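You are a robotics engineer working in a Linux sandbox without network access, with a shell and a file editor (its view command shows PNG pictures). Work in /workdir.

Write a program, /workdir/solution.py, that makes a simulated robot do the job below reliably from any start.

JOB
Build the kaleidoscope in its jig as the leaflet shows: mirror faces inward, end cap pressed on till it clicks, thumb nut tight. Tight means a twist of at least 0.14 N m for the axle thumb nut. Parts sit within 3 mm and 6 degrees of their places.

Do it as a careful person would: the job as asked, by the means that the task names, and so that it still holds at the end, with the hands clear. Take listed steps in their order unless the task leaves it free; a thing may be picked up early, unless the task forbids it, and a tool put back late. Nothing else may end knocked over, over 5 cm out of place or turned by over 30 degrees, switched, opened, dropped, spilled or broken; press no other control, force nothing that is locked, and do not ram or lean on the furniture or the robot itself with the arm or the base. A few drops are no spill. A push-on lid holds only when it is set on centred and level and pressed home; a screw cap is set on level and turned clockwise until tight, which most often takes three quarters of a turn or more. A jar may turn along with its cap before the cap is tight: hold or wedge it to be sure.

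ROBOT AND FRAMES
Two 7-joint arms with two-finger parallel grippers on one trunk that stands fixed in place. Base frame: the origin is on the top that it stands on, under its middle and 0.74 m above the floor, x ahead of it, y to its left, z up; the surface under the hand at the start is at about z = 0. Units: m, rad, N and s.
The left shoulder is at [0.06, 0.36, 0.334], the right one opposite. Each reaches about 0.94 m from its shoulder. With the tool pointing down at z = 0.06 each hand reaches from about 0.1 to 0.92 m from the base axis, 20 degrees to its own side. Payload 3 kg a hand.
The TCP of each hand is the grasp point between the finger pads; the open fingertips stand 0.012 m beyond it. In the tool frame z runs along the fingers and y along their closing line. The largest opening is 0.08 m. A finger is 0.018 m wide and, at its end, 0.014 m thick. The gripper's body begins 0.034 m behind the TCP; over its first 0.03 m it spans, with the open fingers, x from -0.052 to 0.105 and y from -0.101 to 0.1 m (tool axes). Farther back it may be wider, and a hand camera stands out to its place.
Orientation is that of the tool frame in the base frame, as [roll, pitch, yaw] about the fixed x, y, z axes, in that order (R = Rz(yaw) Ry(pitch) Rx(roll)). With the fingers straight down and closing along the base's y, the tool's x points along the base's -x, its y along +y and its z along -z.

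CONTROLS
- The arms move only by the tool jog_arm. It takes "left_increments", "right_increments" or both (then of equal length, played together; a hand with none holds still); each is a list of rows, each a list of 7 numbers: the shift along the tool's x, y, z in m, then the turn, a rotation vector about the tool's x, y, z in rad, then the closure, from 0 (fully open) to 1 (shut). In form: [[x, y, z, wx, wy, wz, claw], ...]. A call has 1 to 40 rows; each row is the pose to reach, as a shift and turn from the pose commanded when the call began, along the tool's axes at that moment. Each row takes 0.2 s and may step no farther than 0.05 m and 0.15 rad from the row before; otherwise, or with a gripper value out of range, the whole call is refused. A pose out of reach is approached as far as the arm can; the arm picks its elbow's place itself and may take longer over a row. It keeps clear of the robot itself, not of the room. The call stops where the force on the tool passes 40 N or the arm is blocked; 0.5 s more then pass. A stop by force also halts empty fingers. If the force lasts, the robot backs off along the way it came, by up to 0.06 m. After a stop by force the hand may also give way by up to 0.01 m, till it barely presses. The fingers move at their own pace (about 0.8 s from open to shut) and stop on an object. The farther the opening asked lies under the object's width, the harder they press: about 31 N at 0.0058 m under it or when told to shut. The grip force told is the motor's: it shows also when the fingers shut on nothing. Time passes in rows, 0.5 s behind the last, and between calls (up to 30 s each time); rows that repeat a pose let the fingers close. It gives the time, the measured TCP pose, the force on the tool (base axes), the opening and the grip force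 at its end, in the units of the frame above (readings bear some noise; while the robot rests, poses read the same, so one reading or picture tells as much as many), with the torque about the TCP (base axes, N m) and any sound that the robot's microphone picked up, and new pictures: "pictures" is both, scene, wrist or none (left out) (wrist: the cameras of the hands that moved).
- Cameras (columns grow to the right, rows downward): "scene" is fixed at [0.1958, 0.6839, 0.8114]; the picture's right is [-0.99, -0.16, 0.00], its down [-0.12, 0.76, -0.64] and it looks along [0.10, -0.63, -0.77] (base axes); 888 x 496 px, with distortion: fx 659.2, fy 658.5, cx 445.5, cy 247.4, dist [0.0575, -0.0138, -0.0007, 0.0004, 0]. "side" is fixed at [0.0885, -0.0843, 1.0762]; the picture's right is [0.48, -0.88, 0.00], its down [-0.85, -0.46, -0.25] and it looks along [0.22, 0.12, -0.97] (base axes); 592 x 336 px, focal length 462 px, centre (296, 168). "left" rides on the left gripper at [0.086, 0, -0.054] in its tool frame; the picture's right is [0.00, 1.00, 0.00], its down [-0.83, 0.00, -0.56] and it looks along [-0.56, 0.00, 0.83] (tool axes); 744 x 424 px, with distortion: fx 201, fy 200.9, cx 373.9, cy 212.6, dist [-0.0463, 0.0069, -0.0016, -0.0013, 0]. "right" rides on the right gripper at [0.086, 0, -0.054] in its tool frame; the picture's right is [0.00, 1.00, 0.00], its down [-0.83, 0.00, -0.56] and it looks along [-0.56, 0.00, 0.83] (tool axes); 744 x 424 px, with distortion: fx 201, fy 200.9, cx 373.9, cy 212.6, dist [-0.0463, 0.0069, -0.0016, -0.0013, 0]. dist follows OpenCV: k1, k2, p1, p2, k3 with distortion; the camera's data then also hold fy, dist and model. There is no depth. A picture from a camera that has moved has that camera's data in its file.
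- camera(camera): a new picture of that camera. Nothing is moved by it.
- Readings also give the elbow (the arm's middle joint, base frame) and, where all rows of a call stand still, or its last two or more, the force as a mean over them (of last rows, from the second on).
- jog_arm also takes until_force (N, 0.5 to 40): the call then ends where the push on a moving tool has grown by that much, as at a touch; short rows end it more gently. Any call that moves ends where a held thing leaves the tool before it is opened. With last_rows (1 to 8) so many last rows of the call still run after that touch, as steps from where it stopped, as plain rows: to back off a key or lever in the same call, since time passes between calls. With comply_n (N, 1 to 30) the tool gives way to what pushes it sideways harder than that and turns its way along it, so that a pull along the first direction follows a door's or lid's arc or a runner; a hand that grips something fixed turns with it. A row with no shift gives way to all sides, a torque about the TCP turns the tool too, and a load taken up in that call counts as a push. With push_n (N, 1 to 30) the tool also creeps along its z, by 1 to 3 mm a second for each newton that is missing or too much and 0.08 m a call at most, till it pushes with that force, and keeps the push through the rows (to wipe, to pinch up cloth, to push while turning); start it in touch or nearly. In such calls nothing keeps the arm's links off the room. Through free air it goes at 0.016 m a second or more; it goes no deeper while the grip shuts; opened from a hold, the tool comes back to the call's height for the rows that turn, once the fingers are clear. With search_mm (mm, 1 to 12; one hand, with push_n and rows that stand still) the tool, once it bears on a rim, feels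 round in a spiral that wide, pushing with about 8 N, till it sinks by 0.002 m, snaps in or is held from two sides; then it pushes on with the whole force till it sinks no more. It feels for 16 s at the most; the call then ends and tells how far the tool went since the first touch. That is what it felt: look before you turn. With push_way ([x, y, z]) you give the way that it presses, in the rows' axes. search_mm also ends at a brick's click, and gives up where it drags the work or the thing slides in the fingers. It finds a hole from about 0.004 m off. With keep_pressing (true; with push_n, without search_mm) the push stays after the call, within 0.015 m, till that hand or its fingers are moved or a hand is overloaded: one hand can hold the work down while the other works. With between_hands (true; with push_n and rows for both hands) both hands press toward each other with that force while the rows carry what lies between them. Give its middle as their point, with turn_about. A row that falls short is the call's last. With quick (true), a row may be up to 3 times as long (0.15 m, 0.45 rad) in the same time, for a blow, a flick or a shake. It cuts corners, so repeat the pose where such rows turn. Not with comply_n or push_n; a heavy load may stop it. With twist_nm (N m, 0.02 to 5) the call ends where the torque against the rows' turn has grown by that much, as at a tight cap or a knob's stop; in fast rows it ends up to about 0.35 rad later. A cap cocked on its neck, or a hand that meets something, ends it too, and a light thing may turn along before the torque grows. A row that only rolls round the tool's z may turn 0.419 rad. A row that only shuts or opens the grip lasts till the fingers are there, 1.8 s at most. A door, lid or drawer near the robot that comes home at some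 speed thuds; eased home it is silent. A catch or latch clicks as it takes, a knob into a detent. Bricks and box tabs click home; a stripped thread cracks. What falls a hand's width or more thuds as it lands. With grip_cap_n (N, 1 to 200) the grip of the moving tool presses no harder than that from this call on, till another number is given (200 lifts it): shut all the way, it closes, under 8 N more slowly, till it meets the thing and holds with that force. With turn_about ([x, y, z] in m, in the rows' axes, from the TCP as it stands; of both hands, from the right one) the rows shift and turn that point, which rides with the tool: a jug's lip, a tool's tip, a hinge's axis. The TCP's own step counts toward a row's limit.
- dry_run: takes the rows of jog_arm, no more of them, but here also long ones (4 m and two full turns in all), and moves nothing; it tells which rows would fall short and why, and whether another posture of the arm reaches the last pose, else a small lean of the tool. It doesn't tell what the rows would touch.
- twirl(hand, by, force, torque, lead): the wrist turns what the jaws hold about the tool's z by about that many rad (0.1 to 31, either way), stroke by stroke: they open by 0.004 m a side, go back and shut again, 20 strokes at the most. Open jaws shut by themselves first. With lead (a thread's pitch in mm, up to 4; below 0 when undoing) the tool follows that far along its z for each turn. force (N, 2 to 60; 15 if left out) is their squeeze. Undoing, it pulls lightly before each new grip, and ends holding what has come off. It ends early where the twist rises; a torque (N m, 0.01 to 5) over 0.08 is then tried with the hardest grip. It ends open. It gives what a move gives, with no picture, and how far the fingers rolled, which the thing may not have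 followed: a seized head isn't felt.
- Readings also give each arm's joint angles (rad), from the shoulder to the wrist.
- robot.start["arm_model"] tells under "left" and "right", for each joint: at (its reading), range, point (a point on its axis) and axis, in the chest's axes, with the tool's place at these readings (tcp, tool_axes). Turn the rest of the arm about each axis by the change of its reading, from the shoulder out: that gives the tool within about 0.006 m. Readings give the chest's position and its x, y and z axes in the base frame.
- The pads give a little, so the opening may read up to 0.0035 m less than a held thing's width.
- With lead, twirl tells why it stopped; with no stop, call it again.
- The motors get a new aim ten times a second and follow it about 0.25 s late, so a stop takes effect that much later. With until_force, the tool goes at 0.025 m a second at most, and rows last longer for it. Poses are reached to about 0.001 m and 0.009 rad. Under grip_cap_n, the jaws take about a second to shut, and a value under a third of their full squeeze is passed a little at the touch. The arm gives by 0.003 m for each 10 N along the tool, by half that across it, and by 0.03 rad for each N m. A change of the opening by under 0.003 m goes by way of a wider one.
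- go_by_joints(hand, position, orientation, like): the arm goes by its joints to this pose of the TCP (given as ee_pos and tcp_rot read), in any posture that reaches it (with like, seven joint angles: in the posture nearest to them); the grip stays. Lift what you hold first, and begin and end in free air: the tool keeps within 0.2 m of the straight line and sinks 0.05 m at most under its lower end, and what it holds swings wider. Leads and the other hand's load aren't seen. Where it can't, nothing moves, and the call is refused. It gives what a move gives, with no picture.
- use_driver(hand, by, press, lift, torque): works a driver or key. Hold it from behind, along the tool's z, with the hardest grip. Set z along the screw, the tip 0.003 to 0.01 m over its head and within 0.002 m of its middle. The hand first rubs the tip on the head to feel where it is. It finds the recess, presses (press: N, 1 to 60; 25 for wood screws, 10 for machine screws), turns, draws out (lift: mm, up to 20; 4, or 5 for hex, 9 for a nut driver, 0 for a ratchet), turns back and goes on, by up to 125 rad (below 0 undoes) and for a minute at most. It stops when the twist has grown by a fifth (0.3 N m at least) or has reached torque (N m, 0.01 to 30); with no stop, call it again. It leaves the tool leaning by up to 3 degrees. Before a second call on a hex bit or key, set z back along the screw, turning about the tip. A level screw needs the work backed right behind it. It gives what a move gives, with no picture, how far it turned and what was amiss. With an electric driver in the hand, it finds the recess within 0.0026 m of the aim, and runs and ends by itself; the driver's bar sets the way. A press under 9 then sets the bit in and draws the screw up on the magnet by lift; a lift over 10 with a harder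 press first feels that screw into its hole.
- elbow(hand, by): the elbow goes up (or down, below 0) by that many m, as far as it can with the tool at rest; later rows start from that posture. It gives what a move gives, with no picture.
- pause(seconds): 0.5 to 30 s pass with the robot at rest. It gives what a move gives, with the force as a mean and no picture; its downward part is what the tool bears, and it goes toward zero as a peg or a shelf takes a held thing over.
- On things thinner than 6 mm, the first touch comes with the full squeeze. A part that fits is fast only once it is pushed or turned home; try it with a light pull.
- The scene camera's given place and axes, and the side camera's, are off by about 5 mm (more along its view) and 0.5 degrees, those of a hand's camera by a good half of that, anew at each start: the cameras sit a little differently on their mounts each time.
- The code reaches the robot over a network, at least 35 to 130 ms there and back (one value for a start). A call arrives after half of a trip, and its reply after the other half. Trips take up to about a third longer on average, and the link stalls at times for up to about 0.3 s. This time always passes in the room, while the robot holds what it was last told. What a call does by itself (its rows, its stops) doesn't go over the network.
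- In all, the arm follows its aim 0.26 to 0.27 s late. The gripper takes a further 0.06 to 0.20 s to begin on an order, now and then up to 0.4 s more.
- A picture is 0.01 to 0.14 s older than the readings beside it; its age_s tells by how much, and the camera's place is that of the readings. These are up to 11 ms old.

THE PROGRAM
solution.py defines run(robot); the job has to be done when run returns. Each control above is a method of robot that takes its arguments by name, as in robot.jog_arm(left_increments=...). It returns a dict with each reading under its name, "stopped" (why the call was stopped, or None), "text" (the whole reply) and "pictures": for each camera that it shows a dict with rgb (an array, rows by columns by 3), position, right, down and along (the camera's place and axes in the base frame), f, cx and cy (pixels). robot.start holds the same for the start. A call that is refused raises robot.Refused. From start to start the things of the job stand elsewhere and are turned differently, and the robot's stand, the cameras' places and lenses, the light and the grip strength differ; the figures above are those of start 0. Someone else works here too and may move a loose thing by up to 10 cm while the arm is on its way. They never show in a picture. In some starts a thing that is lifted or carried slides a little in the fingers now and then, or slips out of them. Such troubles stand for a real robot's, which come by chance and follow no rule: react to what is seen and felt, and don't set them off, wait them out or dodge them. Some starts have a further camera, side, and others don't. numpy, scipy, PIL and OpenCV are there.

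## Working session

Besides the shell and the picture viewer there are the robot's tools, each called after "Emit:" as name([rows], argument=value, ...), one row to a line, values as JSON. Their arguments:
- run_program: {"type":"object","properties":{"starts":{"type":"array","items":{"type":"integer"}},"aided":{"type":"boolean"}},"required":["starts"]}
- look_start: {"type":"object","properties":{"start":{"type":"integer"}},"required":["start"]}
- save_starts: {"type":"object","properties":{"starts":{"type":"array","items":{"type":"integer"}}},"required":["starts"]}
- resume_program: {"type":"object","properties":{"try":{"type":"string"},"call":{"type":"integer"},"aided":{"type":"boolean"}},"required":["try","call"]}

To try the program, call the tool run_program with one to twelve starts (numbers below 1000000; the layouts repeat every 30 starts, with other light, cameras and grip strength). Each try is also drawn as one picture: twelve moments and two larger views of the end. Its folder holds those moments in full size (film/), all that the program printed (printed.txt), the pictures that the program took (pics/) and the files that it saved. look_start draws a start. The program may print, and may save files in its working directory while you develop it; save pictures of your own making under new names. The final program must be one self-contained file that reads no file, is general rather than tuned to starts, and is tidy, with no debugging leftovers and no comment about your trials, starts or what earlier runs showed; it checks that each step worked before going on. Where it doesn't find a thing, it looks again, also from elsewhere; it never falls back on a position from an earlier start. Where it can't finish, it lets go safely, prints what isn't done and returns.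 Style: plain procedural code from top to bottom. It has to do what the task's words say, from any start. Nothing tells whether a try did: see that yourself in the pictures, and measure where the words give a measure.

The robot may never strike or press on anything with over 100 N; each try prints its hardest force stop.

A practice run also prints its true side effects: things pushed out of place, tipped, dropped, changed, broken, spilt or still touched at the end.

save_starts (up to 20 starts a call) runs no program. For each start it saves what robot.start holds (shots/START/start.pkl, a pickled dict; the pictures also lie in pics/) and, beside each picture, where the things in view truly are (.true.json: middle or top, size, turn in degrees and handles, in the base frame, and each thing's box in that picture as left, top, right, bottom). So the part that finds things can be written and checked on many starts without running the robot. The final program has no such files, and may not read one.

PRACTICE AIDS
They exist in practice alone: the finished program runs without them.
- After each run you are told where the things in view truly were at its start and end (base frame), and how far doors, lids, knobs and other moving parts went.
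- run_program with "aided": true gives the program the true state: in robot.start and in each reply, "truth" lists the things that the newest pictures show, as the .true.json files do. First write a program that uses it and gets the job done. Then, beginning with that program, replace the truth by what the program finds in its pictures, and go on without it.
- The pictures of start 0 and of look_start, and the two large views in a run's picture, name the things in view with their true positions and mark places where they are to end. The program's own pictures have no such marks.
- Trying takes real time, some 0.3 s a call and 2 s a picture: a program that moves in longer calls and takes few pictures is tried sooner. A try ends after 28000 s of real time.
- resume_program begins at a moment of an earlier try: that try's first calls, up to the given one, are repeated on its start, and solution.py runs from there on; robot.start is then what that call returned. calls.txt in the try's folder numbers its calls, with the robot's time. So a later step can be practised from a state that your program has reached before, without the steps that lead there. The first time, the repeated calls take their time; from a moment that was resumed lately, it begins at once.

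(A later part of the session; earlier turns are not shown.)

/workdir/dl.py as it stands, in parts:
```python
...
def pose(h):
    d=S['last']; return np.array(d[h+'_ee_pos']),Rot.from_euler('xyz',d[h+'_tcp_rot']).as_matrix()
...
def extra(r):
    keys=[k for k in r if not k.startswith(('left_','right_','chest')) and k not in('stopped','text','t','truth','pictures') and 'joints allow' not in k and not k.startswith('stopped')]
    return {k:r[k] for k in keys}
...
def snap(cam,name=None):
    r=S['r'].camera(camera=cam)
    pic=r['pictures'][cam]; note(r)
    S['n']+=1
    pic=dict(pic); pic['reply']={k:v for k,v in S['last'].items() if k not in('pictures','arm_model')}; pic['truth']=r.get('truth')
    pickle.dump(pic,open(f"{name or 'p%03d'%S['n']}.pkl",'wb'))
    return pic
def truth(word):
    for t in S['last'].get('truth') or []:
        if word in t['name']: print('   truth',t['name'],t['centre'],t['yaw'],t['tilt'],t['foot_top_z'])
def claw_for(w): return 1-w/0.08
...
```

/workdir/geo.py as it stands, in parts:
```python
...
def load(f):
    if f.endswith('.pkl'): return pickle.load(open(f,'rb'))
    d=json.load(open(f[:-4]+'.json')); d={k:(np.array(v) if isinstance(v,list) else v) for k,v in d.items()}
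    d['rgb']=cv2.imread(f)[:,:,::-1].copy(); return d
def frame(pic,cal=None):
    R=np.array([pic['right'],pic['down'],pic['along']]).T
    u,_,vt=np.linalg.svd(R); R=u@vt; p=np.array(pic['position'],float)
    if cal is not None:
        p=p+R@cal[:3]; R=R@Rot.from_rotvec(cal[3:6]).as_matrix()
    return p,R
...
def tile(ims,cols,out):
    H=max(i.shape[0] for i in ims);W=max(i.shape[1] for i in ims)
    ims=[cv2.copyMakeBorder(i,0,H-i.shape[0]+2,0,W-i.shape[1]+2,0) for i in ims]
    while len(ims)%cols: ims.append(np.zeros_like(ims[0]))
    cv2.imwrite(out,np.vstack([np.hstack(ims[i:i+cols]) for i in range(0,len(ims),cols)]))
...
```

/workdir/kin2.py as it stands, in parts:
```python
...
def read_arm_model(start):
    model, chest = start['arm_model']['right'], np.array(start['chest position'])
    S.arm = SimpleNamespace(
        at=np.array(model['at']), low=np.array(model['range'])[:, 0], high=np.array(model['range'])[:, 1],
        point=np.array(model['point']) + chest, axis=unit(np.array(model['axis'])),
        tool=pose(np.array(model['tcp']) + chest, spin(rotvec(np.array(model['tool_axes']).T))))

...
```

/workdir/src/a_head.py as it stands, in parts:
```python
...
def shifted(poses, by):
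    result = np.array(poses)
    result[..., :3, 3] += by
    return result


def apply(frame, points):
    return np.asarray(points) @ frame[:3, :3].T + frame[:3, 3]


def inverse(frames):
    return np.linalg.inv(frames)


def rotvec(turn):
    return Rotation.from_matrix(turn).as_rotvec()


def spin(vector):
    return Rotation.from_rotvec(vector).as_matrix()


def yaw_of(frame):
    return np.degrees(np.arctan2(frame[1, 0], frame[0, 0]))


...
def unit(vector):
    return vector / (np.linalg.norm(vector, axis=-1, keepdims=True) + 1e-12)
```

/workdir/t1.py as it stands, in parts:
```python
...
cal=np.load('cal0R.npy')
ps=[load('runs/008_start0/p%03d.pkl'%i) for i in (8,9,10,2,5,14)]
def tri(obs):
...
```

View /workdir/v/a.png

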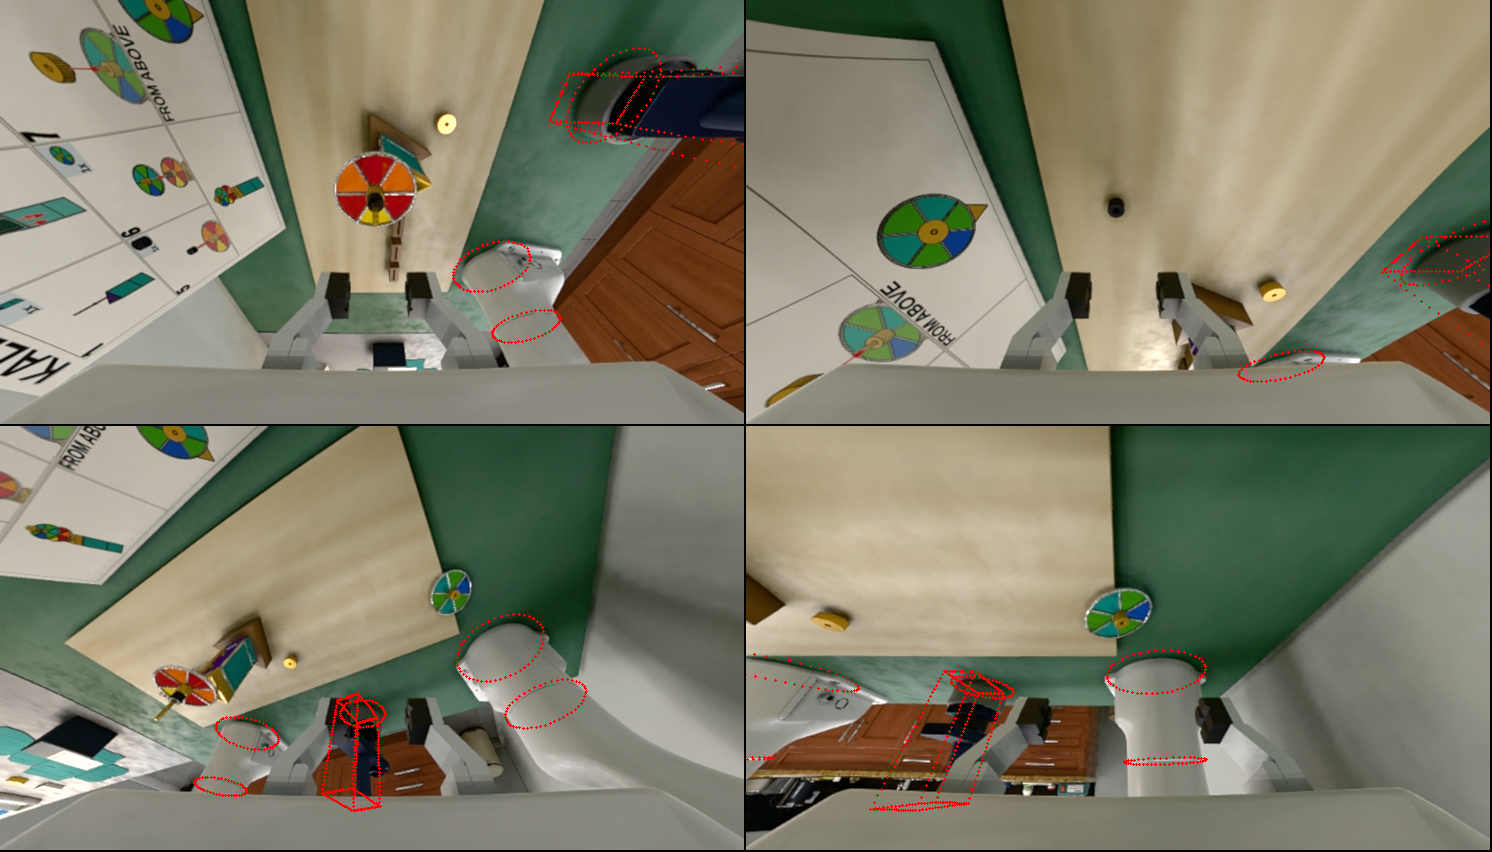

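```bash
cd /workdir; cat > src/b_shapes.py <<'EOF'

# ---------------------------------------------------------------- shapes (given in mm)

def ring(radius, corners=24, first=0):
    angles = np.radians(first + np.arange(corners) * 360 / corners)
    return radius * np.c_[np.cos(angles), np.sin(angles)]


def triangle(inradius):
    """One side faces +x, the apex -x."""
    return ring(2 * inradius, 3, 60)


def oblong(x0, x1, y0, y1):
    return np.array([[x0, y0], [x1, y0], [x1, y1], [x0, y1]], float)


def solid(outline, low, high, edges=''):
    """An upright convex prism. edges names those to look for: top, bottom, sides."""
    outline, low, high = np.array(outline) * MM, low * MM, high * MM
    sides = np.roll(outline, -1, 0) - outline
    normals = unit(np.c_[sides[:, 1], -sides[:, 0]])
    planes = np.r_[np.c_[normals, np.zeros(len(normals)), (normals * outline).sum(1)], [[0, 0, 1, high], [0, 0, -1, -low]]]
    rim = np.concatenate([corner + np.outer(np.arange(0, 1, 1 / np.ceil(np.linalg.norm(side) / 0.01)), side)
                          for corner, side in zip(outline, sides)])
    levels = np.linspace(low, high, int((high - low) / 0.012) + 2)
    skin = np.concatenate([np.c_[rim, np.full(len(rim), z)] for z in levels] + [np.c_[rim[::2] / 2, np.full(len(rim[::2]), high)]])
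    return SimpleNamespace(outline=outline, low=low, high=high, round=len(outline) > 8, planes=planes, skin=skin, edges=edges)


BOARD_HALF, BOARD_TOP = np.array([0.165, 0.36]), 0.012
AXLE, AXLE_TIP = np.array([0.023, 0.0, 0.0]), 0.2005
WHEEL = [solid(ring(38), 0, 5, 'tb'), solid(ring(7.75), 5, 14, 'ts')]
SHAPES = {
    'board': [solid(oblong(-165, 165, -360, 360), 0, 12, 't')],
    'jig': [solid(triangle(28.4), 12, 42, 't')],
    'barrel': [solid(triangle(16.4), 12, 122, 'ts'), solid(ring(4.5) + (23, 0), 100, 151), solid(ring(2.5) + (23, 0), 151, 200.5, 's')],
    'holder': [solid(oblong(-10, 10, -22, 22), 12, 30)],
    'mirror': [solid(oblong(-1, 1, -16, 16), -122, 0, 'tbs')],
    'cap': [solid(triangle(16.7), 0, 18, 'tbs'), solid(ring(13), 18, 24, 't')],
    'red wheel': WHEEL,
    'green wheel': WHEEL,
    'spacer': [solid(ring(7), 0, 10, 'tbs')],
    'nut': [solid(ring(12.5), 0, 14, 'tbs')],
}


def thing(kind, frame):
    return SimpleNamespace(kind=kind, frame=frame, solids=SHAPES[kind])


def skin_of(item):
    return np.concatenate([part.skin for part in item.solids])


def hand_blocks(opening):
    """The gripper as boxes in the tool frame, each a pair of opposite corners; the two fingertips come first."""
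    side = opening / 2 / MM
    blocks = [[(-9, way * side, -8), (9, way * (side + 14), 12)] for way in (1, -1)]
    blocks += [[(-11, way * side, -36), (11, way * (side + 26), -8)] for way in (1, -1)]
    blocks += [[(-21, -103, -64), (21, 103, -33)], [(-33, -103, -102), (33, 103, -62)],
               [(-56, -21, -105), (-20, 21, -42)], [(74, -27, -100), (118, 27, -46)], [(20, -22, -125), (100, 22, -64)]]
    return np.sort(np.array(blocks, float), axis=1) * MM

EOF
cat > src/c_plan.py <<'EOF'

# ---------------------------------------------------------------- the arm and what it must keep clear of

# Balls (x, y, z, radius) round the two arm bases, the post between them and the parked left arm.
OWN_BODY = np.array([(0.06, y, z, r) for y in (-0.36, 0.36) for z, r in ((0.02, 0.09), (0.12, 0.075), (0.2, 0.07), (0.33, 0.095))]
                    + [(0.02, 0, z, 0.08) for z in (0.04, 0.12)] + [(0, 0, z, 0.05) for z in np.arange(0.2, 1.0, 0.07)]
                    + [(0.05, 0.36, 0.5, 0.11), (0.05, 0.36, 0.65, 0.13), (0.15, 0.52, 0.64, 0.11), (0.24, 0.64, 0.58, 0.14)])
# The side wall, the back wall and the leaflet as planes (normal, offset) in the board's frame.
ROOM = np.array([(0, 1, 0, -0.59), (-1, 0, 0, -0.41), (-0.866, 0, 0.5, -0.156)])
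CORNERS = np.array(list(product((0, 1), repeat=3)))
HOME = np.array([0.4, -0.15, 0.15, 2.2, 0.0, 1.15, -0.8])


def read_arm_model(start):
    model, chest = start['arm_model']['right'], np.array(start['chest position'])
    low, high = np.array(model['range']).T
    S.arm = SimpleNamespace(at=np.array(model['at']), low=low, high=high,
                            point=np.array(model['point']) + chest, axis=unit(np.array(model['axis'])),
                            tool=pose(np.array(model['tcp']) + chest, spin(rotvec(np.array(model['tool_axes']).T))))


def chain(q):
    """The tool's pose, the joints' places and the joints' axes for each posture in q."""
    turn, shift = np.tile(np.eye(3), (len(q), 1, 1)), np.zeros((len(q), 3))
    points, axes = np.empty((2, len(q), 7, 3))
    for i, (point, axis) in enumerate(zip(S.arm.point, S.arm.axis)):
        points[:, i], axes[:, i] = turn @ point + shift, turn @ axis
        turn = turn @ spin(np.outer(q[:, i] - S.arm.at[i], axis))
        shift = points[:, i] - turn @ point
    frames = np.tile(np.eye(4), (len(q), 1, 1))
    frames[:, :3, :3], frames[:, :3, 3] = turn, shift
    return frames @ S.arm.tool, points, axes


def follow(q, goals, rounds, margin=0.0):
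    """Brings postures to their tool poses by the least joint motion, as the arm does. Also gives the misses."""
    for left in range(rounds, -1, -1):
        tool, points, axes = chain(q)
        miss = np.c_[goals[..., :3, 3] - tool[:, :3, 3], 0.3 * rotvec(goals[..., :3, :3] @ tool[:, :3, :3].transpose(0, 2, 1))]
        if left:
            jacobian = np.concatenate([np.cross(axes, tool[:, None, :3, 3] - points), 0.3 * axes], 2)
            step = (jacobian @ np.linalg.solve(jacobian.transpose(0, 2, 1) @ jacobian + 1e-4 * np.eye(6), miss[..., None]))[..., 0]
            q = np.clip(q + step / np.maximum(1, np.abs(step).max(1, keepdims=True) / 0.4), S.arm.low + margin, S.arm.high - margin)
    return q, np.linalg.norm(miss, axis=1)


def between(first, last, share):
    """Poses on the straight way from first to last."""
    result = shifted(first, share * (last[..., :3, 3] - first[..., :3, 3]))
    result[..., :3, :3] = first[..., :3, :3] @ spin(share * rotvec(np.swapaxes(first[..., :3, :3], -1, -2) @ last[..., :3, :3]))
    return result


def floor_at(points, border=0.008):
    inside = (np.abs(apply(inverse(S.board.frame), points)[..., :2]) < BOARD_HALF + border).all(-1)
    return np.where(inside, BOARD_TOP, 0.0)


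def room_gap(points):
    return (apply(inverse(S.board.frame), points) @ ROOM[:, :3].T - ROOM[:, 3]).min(-1)


def obstacles(skip=()):
    """All that stands about, as balls (x, y, z, radius)."""
    points = [apply(item.frame, skin_of(item)) for name, item in S.things.items() if name not in skip]
    return np.concatenate([OWN_BODY] + [np.c_[p, np.zeros(len(p))] for p in points])


def block_gap(frames, block, balls):
    """How far a box, given in each of the frames, stays from the balls."""
    local = (balls[..., :3] - frames[:, None, :3, 3]) @ frames[:, :3, :3]
    beyond = np.abs(local - block.mean(0)) - (block[1] - block[0]) / 2
    return (np.linalg.norm(np.maximum(beyond, 0), axis=-1) + np.minimum(beyond.max(-1), 0) - balls[..., 3]).min(-1)


def hand_gap(tools, opening, skip=(), load=True):
    """How far the gripper, and with load what it holds, stays from the room and the things at each tool pose."""
    balls, places = obstacles(skip), tools[:, :3, 3]
    outside = np.maximum(places.min(0) - balls[:, :3], balls[:, :3] - places.max(0)).max(1) - balls[:, 3]
    balls = balls[(outside < 0.19) | (balls[:, 3] > 0)]
    blocks = [(tools, block) for block in hand_blocks(opening)]
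    if load and S.held:
        skin = skin_of(S.held)
        blocks.append((tools @ S.grip, np.array([skin.min(0), skin.max(0)])))
    gap = np.full(len(tools), np.inf)
    for index, (frames, block) in enumerate(blocks):
        corners = block[CORNERS, np.arange(3)] @ frames[:, :3, :3].transpose(0, 2, 1) + frames[:, None, :3, 3]
        height = corners[..., 2] - floor_at(corners, 0.008 if index < 2 else 0.05)
        gap = np.minimum.reduce([gap, height.min(1), room_gap(corners).min(1), block_gap(frames, block, balls)])
    return gap


def arm_gap(q):
    """How far the arm's links stay from the room, the things and the robot itself in each posture."""
    tools, p, a = chain(q)
    wrist, knuckle = p[:, 4], p[:, 6] - 0.107 * a[:, 6]
    links = [(p[:, 1] + 0.14 * a[:, 2], 0.062), (p[:, 1] + 0.22 * a[:, 2], 0.062),
             (p[:, 3] + 0.06 * a[:, 3], 0.06), (p[:, 3] - 0.06 * a[:, 3], 0.06),
             (wrist - 0.3 * a[:, 4], 0.062), (wrist - 0.21 * a[:, 4], 0.06),
             (wrist - 0.12 * a[:, 4] + 0.07 * a[:, 5], 0.04), (wrist + 0.07 * a[:, 5], 0.06), (wrist, 0.06),
             (knuckle - 0.02 * a[:, 6], 0.058), (knuckle + 0.02 * a[:, 6], 0.055), (knuckle + 0.075 * a[:, 6], 0.05)]
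    centres, radii = np.stack([centre for centre, _ in links], 1), np.array([radius for _, radius in links])
    gap = (np.minimum(room_gap(centres), centres[..., 2] - 0.04) - radii).min(1)
    balls = obstacles()
    balls = np.r_[OWN_BODY, balls[(balls[:, 3] == 0) & (balls[:, 2] > 0.1)][::2]]
    for i, radius in enumerate(radii):
        others = balls if i >= 6 else OWN_BODY[4:]
        gap = np.minimum(gap, (np.linalg.norm(centres[:, i, None] - others[:, :3], axis=-1) - others[:, 3]).min(1) - radius)
    upper_arm = np.concatenate([centres[:, :2], np.broadcast_to(radii[:2, None], (len(q), 2, 1))], 2)
    for block in hand_blocks(0.08)[5:]:
        gap = np.minimum(gap, block_gap(tools, block, upper_arm))
    return gap


def joint_room(q):
    return np.minimum(q - S.arm.low, S.arm.high - q).min(-1)


def trace(q, goals):
    """Where straight moves take the postures q, with the least gap and the least joint travel left on the way."""
    first = chain(q)[0]
    goals = np.broadcast_to(goals, first.shape)
    length = np.linalg.norm(goals[:, :3, 3] - first[:, :3, 3], axis=1) + 0.2 * np.linalg.norm(rotvec((inverse(first) @ goals)[:, :3, :3]), axis=1)
    gap, room = np.full((2, len(q)), np.inf)
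    for share in np.linspace(0, 1, int(length.max() / 0.025) + 2)[1:]:
        q, miss = follow(q, between(first, goals, share), 2)
        gap = np.minimum(gap, np.where(miss < 0.003, arm_gap(q), -1))
        room = np.minimum(room, joint_room(q))
    return q, gap, room


def postures(workplaces, entries):
    """For each pair of tool poses, the best posture at the entry from which the arm can go straight to the workplace."""
    seeds, owners = [], []
    for index, goal in enumerate(workplaces):
        bearing = np.arctan2(*(goal[:2, 3] - S.arm.point[0, :2])[::-1])
        roll = bearing - np.radians(yaw_of(goal)) + np.pi
        seeds.append(S.q)
        for swivel, flip in product((-1.1, -0.5, 0.1, 0.6, 1.2), (-2.5, 0.0, 2.5)):
            seeds.append([bearing - swivel, 0.1, swivel, 2.2, flip, 0.9, (roll + flip + 3.9) % (2 * np.pi) - 3.9])
        owners += [index] * (len(seeds) - len(owners))
    owners = np.array(owners)
    q, miss = follow(np.array(seeds), workplaces[owners], 30, margin=0.15)
    q, owners = q[miss < 0.001], owners[miss < 0.001]
    if not len(q):
        return []
    gap_there = arm_gap(q)
    q, gap, room = trace(q, entries[owners])
    gap = np.minimum(gap, gap_there)
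    cost = (40 * np.maximum(0.035 - gap, 0) + 3 * np.maximum(0.3 - room, 0)
            + 0.15 * np.abs(q - S.q).max(1) + 0.2 * np.abs(q - HOME)[:, [2, 4]].sum(1))
    order = [i for i in np.argsort(cost) if gap[i] > 0.008 and room[i] > 0.07]
    return [(cost[i], owners[i], q[i]) for i in order]


def joint_way(first, last):
    return first + np.linspace(0, 1, int(np.abs(last - first).max() / 0.05) + 2)[:, None] * (last - first)


def way_is_clear(first, last, opening):
    """Whether the arm may go by its joints between two postures."""
    way = joint_way(first, last)
    gaps = hand_gap(chain(way)[0], opening)
    return arm_gap(way).min() > 0.003 and gaps.min() > min(0.02, gaps[0] - 0.002, gaps[-1] - 0.002)


def raised(q, opening):
    """The posture itself and those that are reached from it by lifting the tool straight up."""
    result, tool = [q], chain(q[None])[0]
    for lift in (0.05, 0.1, 0.16, 0.24):
        higher, gap, room = trace(result[-1][None], shifted(tool, lift * UP))
        gaps = hand_gap(np.concatenate([shifted(tool, z * UP) for z in np.arange(0, lift + 0.01, 0.0125)]), opening)
        if gap[0] < 0.003 or room[0] < 0.04 or gaps.min() < min(0.006, gaps[0] - 0.002):
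            break
        result.append(higher[0])
    return result


def routes(goal, opening):
    """Clear routes to a posture, the lowest first; each is the list of postures to pass."""
    starts, ends = raised(S.q, opening), raised(goal, opening)
    pairs = sorted(product(range(len(starts)), range(len(ends))), key=sum)
    for i, j in pairs:
        if way_is_clear(starts[i], ends[j], opening):
            yield starts[1:i + 1] + ends[j::-1]
    for i, j in pairs[::-1][:6]:
        for via in (HOME, HOME + (0.3, -0.2, 0, -0.3, 0, 0.4, 0)):
            via = np.r_[via[:6], (starts[i][6] + ends[j][6]) / 2]
            if way_is_clear(starts[i], via, opening) and way_is_clear(via, ends[j], opening):
                yield starts[1:i + 1] + [via] + ends[j::-1]

EOF
cat > src/d_move.py <<'EOF'

# ---------------------------------------------------------------- moving

class Setback(Exception):
    """A step did not work out; it may be tried again."""


def note(reply):
    S.reply = reply
    S.tool = pose(reply['right_ee_pos'], Rotation.from_euler('xyz', reply['right_tcp_rot']).as_matrix())
    S.q = np.array(reply['right_joint angles'])
    S.width = reply['right_grip_width']
    return reply


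def by_joints(goal, like):
    reply = note(S.robot.go_by_joints(hand='right', position=goal[:3, 3].tolist(), like=like.tolist(),
                                      orientation=Rotation.from_matrix(goal[:3, :3]).as_euler('xyz').tolist()))
    S.aim = S.tool if reply['stopped'] else goal
    if reply['stopped']:
        raise Setback('the arm was stopped on its way: ' + reply['stopped'])


def settle(goal):
    """A short move through free air that ends more exactly than rows do."""
    by_joints(goal, follow(S.q[None], goal, 6)[0][0])


def jog(goal, step=0.03, **options):
    """A straight move of the tool. Returns the reply."""
    _, gap, room = trace(S.q[None], goal)
    if gap[0] < min(0, arm_gap(S.q[None])[0] - 0.002) or room[0] < min(0.02, joint_room(S.q) - 0.005):
        raise Setback('the arm has no room for a straight move')
    move = inverse(S.aim) @ goal
    move = np.r_[move[:3, 3], rotvec(move[:3, :3])]
    count = int(min(38, max(np.linalg.norm(move[:3]) / step, np.linalg.norm(move[3:]) / 0.12) + 1))
    rows = [[*(move * min(k / count, 1)).tolist(), S.closure] for k in range(1, count + 3)]
    reply = note(S.robot.jog_arm(right_increments=rows, **options))
    S.aim = S.tool if reply['stopped'] else goal
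    return reply


def stand(rows, **options):
    """Rows that ask for no motion, for the fingers or for pressing. Returns the reply."""
    reply = note(S.robot.jog_arm(right_increments=[[0, 0, 0, 0, 0, 0, S.closure]] * rows, **options))
    if reply['stopped'] or 'push_n' in options:
        S.aim = S.tool
    return reply


def set_opening(opening):
    S.closure = float(1 - opening / 0.08)
    stand(5)


def travel(goal):
    """Takes the arm to a posture by a route that is clear."""
    for _ in range(3):
        for route in routes(goal, max(S.width, 0.01)):
            try:
                for last in route:
                    first = S.q
                    for share in np.linspace(0, 1, int(np.abs(last - first).max() / 1.2) + 2)[1:]:
                        q = first + share * (last - first)
                        by_joints(chain(q[None])[0][0], q)
                return
            except S.robot.Refused:
                if np.abs(S.q - route[0]).max() < 0.3:
                    break
    raise Setback('no clear route for the arm')


def go_to_best(workplaces, entries, costs):
    """Goes to the entry of the best workplace that the arm can serve. Returns its index."""
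    order = np.argsort(costs)
    options = []
    for chunk in np.array_split(order, len(order) // 10 + 1):
        if options and options[0][0] < costs[chunk[0]] + 0.4:
            break
        options += [(cost + costs[chunk[i]], chunk[i], q) for cost, i, q in postures(workplaces[chunk], entries[chunk])]
        options.sort(key=lambda option: option[0])
    for _, index, q in options[:8]:
        try:
            travel(q)
        except Setback as setback:
            if S.reply['stopped']:
                raise setback
            continue
        settle(entries[index])
        return index
    raise Setback('the arm cannot get there')

EOF
cat > build.sh <<'EOF'
#!/bin/bash
cat /workdir/src/[a-z]_*.py > /workdir/lib.py
EOF
chmod +x build.sh; ./build.sh
cat > solution.py <<'EOF'
import sys,pickle,time
sys.path.insert(0,'/workdir')
from lib import *
import lib
np.set_printoptions(precision=4,suppress=True,linewidth=200)
N=[0]
def snap():
    r=S.robot.camera(camera='right'); pic=dict(r['pictures']['right']); N[0]+=1
    pic['reply']={k:v for k,v in S.reply.items() if k not in('pictures','arm_model')}; pic['truth']=r.get('truth'); S.truth=r.get('truth')
    pickle.dump(pic,open('p%03d.pkl'%N[0],'wb'))
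def tr(w):
    for t in S.truth:
        if w in t['name']: print('   truth',t['name'],t['centre'],t['yaw'],t['tilt'],t['foot_top_z'])
def rep(tag,g=None):
    r=S.reply; g=S.aim if g is None else g
    print(tag,'t',r['t'],(S.tool[:3,3]*1000).round(1),'e',((S.tool[:3,3]-g[:3,3])*1000).round(1),(rotvec(S.tool[:3,:3]@g[:3,:3].T)*1000).round(),'F',r['right_ft_force'],'w',S.width,S.q,(r['stopped'] or '')[:100],r.get('heard',''))
def run(robot):
    S.robot=robot; read_arm_model(pickle.load(open('/workdir/shots/0/start.pkl','rb'))); note(robot.start); S.aim=S.tool; S.closure=.5; S.held=None
    S.board=thing('board',pose((.32,.07,0))); S.things={'barrel':thing('barrel',pose((.32,.07,0))),'red':thing('red wheel',pose((.343,.07,.151)))}
    set_opening(.04)
    part=pose((.243,-.295,.018),rot('x',17))@pose((0,0,-.007))
    W=np.array([part@pose((0,0,.019),rot('z',a)@DOWN) for a in range(0,360,30)]); E=W@pose((0,0,-.08))
    g=hand_gap(W,.04); print(g); W,E=W[g>0],E[g>0]
    t=time.time(); i=go_to_best(W,E,np.zeros(len(W))); rep('entry'); print(time.time()-t,arm_gap(S.q[None])); snap()
    jog(W[i]@pose((0,0,-.025))); rep('near'); snap()
    settle(W[i]@pose((0,0,-.012))); rep('settle')
    jog(W[i],step=.005,until_force=3); rep('at',W[i]); snap()
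    set_opening(0); rep('shut'); snap(); tr('green')
    S.held=thing('green wheel',None); S.grip=inverse(S.tool)@part
    jog(E[i]); rep('lift'); snap(); tr('green')
    A=np.array((.3437,.0712,0))
    W=np.array([pose(A+(0,0,.175+.019),rot('z',a)@DOWN) for a in range(0,360,30)]); E=shifted(W,(0,0,.06))
    t=time.time(); i=go_to_best(W,E,np.zeros(len(W))); rep('entry'); print(time.time()-t); snap(); tr('green')
    G=shifted(W[i],(0,0,.028))
    for d in ((0,0,0),(.5,0,0),(.5,.5,0),(0,0,0),(-1,.3,0),(-1,.3,1),(0.2,-.7,0),(0,0,0)):
        settle(shifted(G,np.array(d)*MM)); rep('settle')
    snap(); tr('green')
    for k in range(4):
        jog(shifted(S.aim,(0,0,.191-S.aim[2,3])),step=.004,until_force=3); rep('down'); snap(); tr('green')
        if S.tool[2,3]<.197: break
        stand(3,push_n=4,search_mm=3); rep('search')
    set_opening(.03); snap(); tr('green')
    jog(shifted(S.aim,(0,0,.06))); snap(); tr('green'); S.held=None
    S.things['green']=thing('green wheel',pose((.343,.07,.175)))
    set_opening(.045)
    part=pose((.245,.033,.012))
    W=np.array([part@pose((0,0,.0155),rot('z',a)@DOWN) for a in range(0,360,15)]); E=W@pose((0,0,-.08))
    g=np.minimum(hand_gap(W,.045),hand_gap(E,.045)); print(g); W,E=W[g>0],E[g>0]
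    i=go_to_best(W,E,np.zeros(len(W))); rep('entry'); snap()
    jog(W[i]@pose((0,0,-.025))); rep('near'); snap()
    settle(W[i]@pose((0,0,-.012))); rep('settle')
    jog(W[i],step=.005,until_force=3); rep('at',W[i]); snap()
    set_opening(0); rep('shut'); snap(); tr('nut')
    S.held=thing('nut',None); S.grip=inverse(S.tool)@part
    jog(E[i]); rep('lift'); snap(); tr('nut')
    W=np.array([pose(A+(0,0,.189+.0155),rot('z',a)@DOWN) for a in range(0,360,30)]); E=shifted(W,(0,0,.04))
    i=go_to_best(W,E,np.zeros(len(W))); rep('entry'); snap(); tr('nut')
EOF
```

```text
(no output)
```

Emit:
resume_program(try="021_start0", call=344, aided=true)

```text
start 0: the program crashed; ended at 542 s after 1 calls; force stops 0; side effects: none; picture: runs/024_start0/film.png
truly, at the start (base frame, m): mirror strip middle [0.299, 0.2, 0.077], turned -90.0 degrees; mirror strip middle [0.299, 0.265, 0.077], turned -90.0 degrees; mirror strip middle [0.299, 0.33, 0.077], turned -90.0 degrees; red colour wheel middle [0.404, -0.181, 0.019], turned -122.0 degrees; green colour wheel middle [0.243, -0.295, 0.018], turned 57.0 degrees; black spacer middle [0.408, 0.086, 0.017], turned 41.0 degrees; brass end cap middle [0.352, 0.173, 0.024], turned -109.0 degrees; axle thumb nut middle [0.245, 0.033, 0.019], turned 123.0 degrees; kaleidoscope leaflet middle [0.622, 0.023, 0.133], turned -88.0 degrees; kaleidoscope barrel middle [0.317, 0.07, 0.106], turned -90.0 degrees; kaleidoscope work board middle [0.32, 0.07, 0.021], turned -90.0 degrees
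truly, at the end (base frame, m): red colour wheel middle [0.343, 0.07, 0.158], turned -119.0 degrees; green colour wheel middle [0.243, -0.295, 0.018], turned 57.0 degrees; black spacer middle [0.343, 0.07, 0.17], turned 39.0 degrees; brass end cap middle [0.324, 0.063, 0.134], turned 32.0 degrees; axle thumb nut middle [0.245, 0.033, 0.019], turned 123.0 degrees; kaleidoscope barrel middle [0.317, 0.07, 0.106], turned -90.0 degrees; kaleidoscope work board middle [0.32, 0.07, 0.021], turned -90.0 degrees; kaleidoscope leaflet middle [0.622, 0.023, 0.133], turned -88.0 degrees; label middle [0.249, 0.8, 0.075], turned -90.0 degrees; label feeder middle [0.286, 0.8, 0.038], turned -90.0 degrees
[-0.0096 -0.0089  0.0054  0.0029  0.0012  0.0081  0.0081  0.0081  0.0054  0.0029  0.0012  0.0081]
Traceback (most recent call last):
  File "solution.py", line 24, in run
    t=time.time(); i=go_to_best(W,E,np.zeros(len(W))); rep('entry'); print(time.time()-t,arm_gap(S.q[None])); snap()
                     ~~~~~~~~~~^^^^^^^^^^^^^^^^^^^^^^
  File "/workdir/lib.py", line 408, in go_to_best
    raise Setback('the arm cannot get there')
lib.Setback: the arm cannot get there
```

```bash
cd /workdir; cut -c1-320 runs/024_start0/printed.txt
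```

```text
[-0.0096 -0.0089  0.0054  0.0029  0.0012  0.0081  0.0081  0.0081  0.0054  0.0029  0.0012  0.0081]
Traceback (most recent call last):
  File "solution.py", line 24, in run
    t=time.time(); i=go_to_best(W,E,np.zeros(len(W))); rep('entry'); print(time.time()-t,arm_gap(S.q[None])); snap()
                     ~~~~~~~~~~^^^^^^^^^^^^^^^^^^^^^^
  File "/workdir/lib.py", line 408, in go_to_best
    raise Setback('the arm cannot get there')
lib.Setback: the arm cannot get there
```

```bash
cd /workdir; cat > t2.py <<'EOF'
import sys,pickle,time
from lib import *
np.set_printoptions(precision=3,suppress=True,linewidth=200)
read_arm_model(pickle.load(open('/workdir/shots/0/start.pkl','rb')))
S.q=np.array([0.639, -0.002, 0.354, 2.274, 0.002, 0.869, -0.581]); S.held=None; S.width=.04
S.board=thing('board',pose((.32,.07,0))); S.things={'barrel':thing('barrel',pose((.32,.07,0))),'red':thing('red wheel',pose((.343,.07,.151)))}
part=pose((.243,-.295,.018),rot('x',17))@pose((0,0,-.007))
for lean in (0,15,-15,30,-30,45,-45):
  for d in (.08,.05):
    W=np.array([part@pose((0,0,.019),rot('z',a)@rot('y',lean)@DOWN) for a in range(0,360,15)]); E=W@pose((0,0,-d))
    g=hand_gap(W,.04); ok=g>-.003; t=time.time()
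    if not ok.any(): continue
    r=postures(W[ok],E[ok]); print(lean,d,ok.sum(),len(r),time.time()-t)
    for c,i,q in r[:2]: print('   ',round(c,2),np.arange(0,360,15)[ok][i],q,arm_gap(q[None]))
EOF
python t2.py
```

```text
0 0.08 21 0 0.2252357006072998
0 0.05 21 0 0.2013390064239502
15 0.08 22 0 0.22627663612365723
15 0.05 22 0 0.15361547470092773
-15 0.08 17 0 0.10341882705688477
-15 0.05 17 4 0.11325216293334961
    2.11 255 [-0.825  0.285  1.281  2.841  2.461 -0.329 -0.21 ] [0.02]
    2.2 255 [-0.839  0.293  1.302  2.846  2.435 -0.333 -0.179] [0.018]
30 0.08 18 2 0.08742237091064453
    1.61 105 [-0.906 -0.466  1.409  2.892 -2.532 -0.376  1.243] [0.037]
    1.63 105 [-0.907 -0.489  1.395  2.901 -2.48  -0.386  1.177] [0.037]
30 0.05 18 2 0.07748651504516602
    1.64 105 [-1.176 -0.406  1.635  2.898 -2.449 -0.249  1.123] [0.039]
    1.65 105 [-1.165 -0.418  1.61   2.909 -2.397 -0.254  1.057] [0.039]
-30 0.08 7 3 0.05993819236755371
    1.78 285 [-1.409 -0.051  2.339  2.883  2.578 -0.368 -0.342] [0.038]
    1.78 285 [-1.41  -0.051  2.341  2.883  2.578 -0.368 -0.341] [0.038]
-30 0.05 7 3 0.12343883514404297
    1.83 285 [-1.564 -0.203  2.452  2.856  2.676 -0.235 -0.46 ] [0.039]
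    1.83 285 [-1.563 -0.203  2.452  2.856  2.676 -0.235 -0.46 ] [0.039]
45 0.08 13 15 0.23225760459899902
    0.32 15 [ 0.14   0.12   0.013  2.702  0.155  1.067 -0.353] [0.059]
    0.33 15 [ 0.243  0.121 -0.086  2.702  0.168  1.069 -0.364] [0.063]
45 0.05 13 22 0.1738278865814209
    0.33 15 [ 0.147  0.16   0.023  2.754  0.175  0.975 -0.363] [0.062]
    0.35 15 [ 0.25   0.161 -0.073  2.754  0.195  0.978 -0.379] [0.068]
-45 0.08 3 0 0.06308102607727051
-45 0.05 3 0 0.031299591064453125
```

```bash
cd /workdir; python - <<'EOF'
s=open('src/c_plan.py').read()
s=s.replace("""        for swivel, flip in product((-1.1, -0.5, 0.1, 0.6, 1.2), (-2.5, 0.0, 2.5)):""","""        for swivel, flip in product((-1.1, -0.5, 0.1, 0.6, 1.2), (-2.4, -1.2, 0.0, 1.2, 2.4)):""")
s=s.replace("""    q, miss = follow(np.array(seeds), workplaces[owners], 30, margin=0.15)
""","""    q, _ = follow(np.array(seeds), workplaces[owners], 14, margin=0.35 * NEED)
    q, miss = follow(q, workplaces[owners], 14, margin=0.12 * NEED)
""")
s=s.replace("""HOME = ""","""# How much of the usual distance from its end stops each joint needs; the elbow's angle does not drift.
NEED = np.array([1, 1, 1, 0.4, 1, 1, 1])
HOME = """)
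s=s.replace("return np.minimum(q - S.arm.low, S.arm.high - q).min(-1)","return (np.minimum(q - S.arm.low, S.arm.high - q) / NEED).min(-1)")
open('src/c_plan.py','w').write(s)
EOF
./build.sh
cat > lay.py <<'EOF'
import json,glob,pickle
from lib import *
def layout(s):
    th={}
    for f in glob.glob(f'/workdir/shots/{s%30}/pics/*.true.json')+glob.glob(f'/workdir/shots/{s%30+30}/pics/*.true.json'):
        for t in json.load(open(f))['things']: th[(t['name'],tuple(np.round(t['centre'],2)))]=t
    m=sorted([t['centre'] for t in th.values() if 'mirror' in t['name']],key=lambda c:c[1]); B=np.array([m[0][0]+.021,m[0][1]-.13,0])
    out={}
    for kind,word,h in (('cap','cap',.012),('red wheel','red',.007),('spacer','spacer',.005),('green wheel','green',.007),('nut','nut',.007)):
        l=[t for t in th.values() if word in t['name']]
        if not l: continue
        t=l[0]; c=np.array(t['centre']); R=rot('z',t['yaw']+90)
        if kind=='cap': c=c+R@[.0083,0,0]
        if 5<t['tilt']<45:
            d=np.abs(c-B)[:2]-BOARD_HALF; k=d.argmax(); o=np.zeros(3); o[k]=np.sign((c-B)[k]); R=spin(np.cross(UP,o)*np.radians(t['tilt']))
        if t['tilt']>45: R=R@rot('y',90)
        out[kind]=pose(c,R)@pose((0,0,-h))
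    return B,out
def setup(s):
    B,parts=layout(s)
    S.board=thing('board',pose(B)); S.things={'barrel':thing('barrel',pose(B)),'jig':thing('jig',pose(B))}; S.held=None
    for k,f in parts.items(): S.things[k]=thing(k,f)
    return B,parts
EOF
cat > t2.py <<'EOF'
import sys,pickle,time
from lay import *
np.set_printoptions(precision=2,suppress=True,linewidth=200)
read_arm_model(pickle.load(open('/workdir/shots/0/start.pkl','rb')))
Z={'cap':(18.7,26),'red wheel':(6,15.5),'green wheel':(6,15.5),'spacer':(1.5,14),'nut':(1.5,25)}
for s in range(30):
    B,parts=setup(s); S.q=HOME; line=f'{s:2d} '
    for kind,f in parts.items():
        del S.things[kind]
        zlo,dia=Z[kind]; res=None
        for lean in (0,10,-10,20,-20,30,-30,38,45,52):
            sn=np.sin(np.radians(lean))
            W=np.array([f@pose((0,0,0),rot('z',a))@pose(np.array((-7*sn,0,zlo+9*abs(sn)))*MM,rot('y',lean)@DOWN)@pose((0,0,-.012)) for a in range(0,360,15)]); E=W@pose((0,0,-.06))
            g=np.minimum(hand_gap(W,dia*MM+.016),hand_gap(E,dia*MM+.016)); ok=g>0
            if not ok.any(): continue
            r=postures(W[ok],E[ok])
            if r and (res is None or r[0][0]<res[1]-.5): res=(lean,r[0][0],r[0][2],len(set(x[1] for x in r)))
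            if res and res[1]<.8: break
        line+=f'{kind[:5]}:'+('NONE      ' if res is None else f'{res[0]:3d} c{res[1]:.1f} n{res[3]:2d}{"F" if abs(res[2][4])>1.7 else " "} ')
        if kind=='cap': S.things[kind]=thing(kind,pose(B+(0,0,.122)))
        elif 'wheel' in kind: S.things[kind]=thing(kind,pose(B+(.023,0,.151 if 'red' in kind else .175)))
    print(line,flush=True)
EOF
time python t2.py
```

```text
 0 cap: 10 c0.7 n 6  red w:  0 c0.1 n23  space:-20 c1.2 n 2  green: 30 c0.4 n 4  nut: 10 c0.7 n 1  
 1 cap: 20 c0.2 n 6  red w:  0 c0.1 n 8  space: 10 c0.1 n22  green:  0 c0.1 n15  nut: 30 c0.5 n 6  
 2 cap:  0 c0.1 n24  red w: 30 c0.1 n 9  space:-10 c0.3 n 7  green:  0 c0.1 n22  nut:NONE      
 3 cap:  0 c0.6 n 5  red w: 20 c0.5 n15  space:NONE      green:  0 c0.1 n21  nut:  0 c0.3 n 8  
 4 cap:  0 c0.1 n24  red w:  0 c0.6 n24  space:  0 c0.1 n24  green:  0 c0.1 n 8  nut:-20 c0.6 n 4  
 5 cap:  0 c0.1 n24  red w: 38 c0.6 n 4  space: 30 c0.2 n11  green: 38 c0.3 n 3  nut:  0 c0.1 n 6  
 6 cap:  0 c0.1 n21  red w: 38 c0.7 n 4  space: 20 c0.5 n 3  green:  0 c0.2 n 5  nut: 30 c0.4 n 7  
 7 cap: 20 c0.3 n15  red w:  0 c0.1 n22  space:  0 c0.1 n21  green: 30 c0.2 n10  nut: 20 c0.3 n17  
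 8 cap:  0 c0.1 n 9  red w: 20 c0.2 n17  space:-20 c0.3 n 5  green: 10 c0.7 n18  nut:  0 c0.1 n23  
 9 cap:  0 c0.1 n24  red w: 20 c0.5 n 8  space:NONE      green: 10 c0.2 n24  nut: 38 c0.1 n10  
10 cap:  0 c0.3 n20  red w: 20 c0.2 n 6  green:  0 c0.1 n13  nut:  0 c0.4 n 6  
11 cap:  0 c0.1 n21  red w: 45 c0.3 n 4  space: 20 c0.5 n 1  green: 30 c0.2 n 9  nut:-10 c0.5 n 6  
12 cap:  0 c0.1 n24  red w: 20 c0.2 n 5  space:-20 c0.5 n 7  green:  0 c0.1 n21  nut: 20 c0.1 n19  
13 cap:  0 c0.4 n22  red w:  0 c0.1 n24  space: 38 c0.2 n 8  green: 20 c0.4 n 5  nut: 20 c0.2 n24  
14 cap:  0 c0.4 n15  red w: 38 c0.1 n 9  space:  0 c0.1 n13  green: 20 c0.9 n 2  nut:  0 c0.1 n10  
15 cap: 20 c0.1 n 7  red w: 30 c0.5 n 7  space:  0 c0.7 n 7  green: 30 c0.8 n 3  nut:NONE      
16 cap: 10 c0.3 n10  red w: 38 c0.1 n 9  space:  0 c0.4 n 2  green:  0 c0.1 n24  nut: 30 c0.1 n12  
17 cap: 20 c0.6 n13  red w:  0 c0.1 n24  space:-10 c0.6 n 6  green:  0 c0.1 n24  nut: 20 c0.6 n10  
18 cap:  0 c0.1 n24  red w: 10 c0.1 n24  space:  0 c0.1 n21  green: 38 c0.4 n 7  nut:-20 c0.8 n 1  
19 cap: 38 c0.1 n 8  red w: 10 c0.1 n24  space:  0 c0.2 n 4  green:  0 c0.1 n24  nut: 20 c0.5 n 2  
20 cap: 20 c0.3 n18  red w: 30 c0.4 n 9  space: 10 c0.1 n24  green:  0 c0.1 n19  nut:  0 c0.7 n 2  
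21 cap:  0 c0.1 n24  red w:  0 c0.1 n20  space: 30 c0.1 n12  green:  0 c0.3 n21  nut:NONE      
22 cap:  0 c0.2 n24  red w:  0 c0.3 n11  space:  0 c0.3 n17  green:  0 c0.1 n 9  nut: 30 c0.2 n 8  
23 cap:  0 c0.3 n12  red w: 20 c0.3 n13  space:  0 c0.4 n 7  green:  0 c0.8 n 9  nut: 20 c0.3 n13  
24 cap:  0 c0.4 n12  red w:  0 c0.1 n11  green: 20 c0.2 n 5  nut:-10 c0.6 n 4  
25 cap:  0 c0.1 n24  red w:  0 c0.1 n20  space:  0 c0.2 n24  green: 30 c0.1 n 9  nut:  0 c0.1 n 6  
26 cap:  0 c0.3 n10  red w:  0 c0.1 n 5  space:NONE      green: 10 c0.2 n20  nut: 20 c0.3 n14  
27 cap:  0 c0.2 n24  red w:  0 c0.1 n 5  space: 20 c0.1 n23  green: 38 c0.1 n 9  nut: 38 c0.4 n 2  
28 cap:  0 c0.1 n24  red w: 20 c0.1 n21  space:-20 c0.7 n 6  green: 38 c0.1 n 8  nut:-20 c0.8 n 6  
29 cap:  0 c0.5 n24  red w:  0 c0.1 n20  space:  0 c0.1 n24  green: 10 c0.3 n 5  nut: 10 c0.3 n24  
real	1m46.933s
user	1m17.024s
sys	0m1.439s
```

```bash
cd /workdir; cat > dv.py <<'EOF'
import sys,pickle,time
sys.path.insert(0,'/workdir')
from lib import *
np.set_printoptions(precision=4,suppress=True,linewidth=200)
N=[0]
def snap():
    r=S.robot.camera(camera='right'); pic=dict(r['pictures']['right']); N[0]+=1
    pic['reply']={k:v for k,v in S.reply.items() if k not in('pictures','arm_model')}; pic['truth']=r.get('truth'); S.truth=r.get('truth')
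    pickle.dump(pic,open('p%03d.pkl'%N[0],'wb'))
def tr(w):
    for t in S.truth:
        if w in t['name']: print('   truth',t['name'],t['centre'],t['yaw'],t['tilt'],t['foot_top_z'])
def rep(tag,g=None):
    r=S.reply; g=S.aim if g is None else g
    print(tag,'t',r['t'],(S.tool[:3,3]*1000).round(1),'e',((S.tool[:3,3]-g[:3,3])*1000).round(1),(rotvec(S.tool[:3,:3]@g[:3,:3].T)*1000).round(),'F',r['right_ft_force'],'w',S.width,S.q,(r['stopped'] or '')[:100],r.get('heard',''))
def boot(robot,closure):
    S.robot=robot; read_arm_model(pickle.load(open('/workdir/shots/0/start.pkl','rb'))); note(robot.start); S.aim=S.tool; S.closure=closure; S.held=None
def G(zlo,a,lean):
    sn=np.sin(np.radians(lean)); return pose((0,0,0),rot('z',a))@pose(np.array((-7*sn,0,zlo+9*abs(sn)))*MM,rot('y',lean)@DOWN)@pose((0,0,-.012))
def pick(kind,part,zlo,leans,op):
    set_opening(op)
    W=np.array([part@G(zlo,a,l) for l in leans for a in range(0,360,10)]); E=W@pose((0,0,-.06))
    g=np.minimum(hand_gap(W,op),hand_gap(E,op)); W,E=W[g>0],E[g>0]
    t=time.time(); i=go_to_best(W,E,np.zeros(len(W))); rep('entry'); print(time.time()-t,arm_gap(S.q[None])); snap()
    jog(W[i]@pose((0,0,-.025))); rep('near'); snap()
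    settle(W[i]@pose((0,0,-.012))); rep('settle')
    jog(W[i],step=.005,until_force=3); rep('at',W[i]); snap()
    set_opening(0); rep('shut'); snap(); tr(kind)
    S.held=thing(kind,None); S.grip=inverse(S.tool)@part
    jog(E[i]); rep('lift'); snap(); tr(kind[:3])
EOF
cat > solution.py <<'EOF'
import sys
sys.path.insert(0,'/workdir')
from dv import *
def run(robot):
    boot(robot,.5)
    S.board=thing('board',pose((.32,.07,0))); S.things={'barrel':thing('barrel',pose((.32,.07,0))),'red':thing('red wheel',pose((.343,.07,.151)))}
    pick('green wheel',pose((.243,-.295,.018),rot('x',17))@pose((0,0,-.007)),6,(30,38),.032)
    P=np.array([pose((.40,-.12,.012),rot('z',a)) for a in range(0,360,20)]); W=P@inverse(S.grip); E=shifted(W,(0,0,.05))
    g=hand_gap(W,.032,load=False); P,W,E=P[g>0],W[g>0],E[g>0]
    i=go_to_best(W,E,np.zeros(len(W))); rep('entry'); snap(); tr('green')
    jog(shifted(W[i],(0,0,.008))); jog(shifted(W[i],(0,0,-.003)),step=.004,until_force=2); rep('down',W[i]); snap(); tr('green')
    set_opening(.032); S.held=None; jog(S.aim@pose((0,0,-.06))); snap(); tr('green')
    c=[t for t in S.truth if 'green' in t['name']][0]['centre']
    pick('green wheel',pose((c[0],c[1],.012)),6,(0,),.032)
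    A=np.array((.3432,.0705,0))
    W=np.array([pose(A+(0,0,.175+.018),rot('z',a)@DOWN) for a in range(0,360,30)]); E=shifted(W,(0,0,.06))
    t=time.time(); i=go_to_best(W,E,np.zeros(len(W))); rep('entry'); print(time.time()-t); snap(); tr('green')
    Gq=shifted(W[i],(0,0,.028))
    for d in ((0,0,0),(.5,0,0),(.5,.5,0),(0,0,0),(-1,.3,0),(-1,.3,1),(0.2,-.7,0),(0,0,0)):
        settle(shifted(Gq,np.array(d)*MM)); rep('settle')
    snap(); tr('green')
    for k in range(4):
        jog(shifted(S.aim,(0,0,.19-S.aim[2,3])),step=.004,until_force=3); rep('down'); snap(); tr('green')
        if S.tool[2,3]<.196: break
        stand(3,push_n=4,search_mm=3); rep('search')
    set_opening(.03); snap(); tr('green')
    jog(shifted(S.aim,(0,0,.06))); snap(); tr('green'); S.held=None
    S.things['green']=thing('green wheel',pose((.343,.07,.175)))
    pick('nut',pose((.245,.033,.012)),3,(0,),.042)
    W=np.array([pose(A+(0,0,.189+.015),rot('z',a)@DOWN) for a in range(0,360,30)]); E=shifted(W,(0,0,.04))
    i=go_to_best(W,E,np.zeros(len(W))); rep('entry'); snap(); tr('nut')
    settle(shifted(W[i],(0,0,.014))); rep('settle')
EOF
```

```text
(no output)
```

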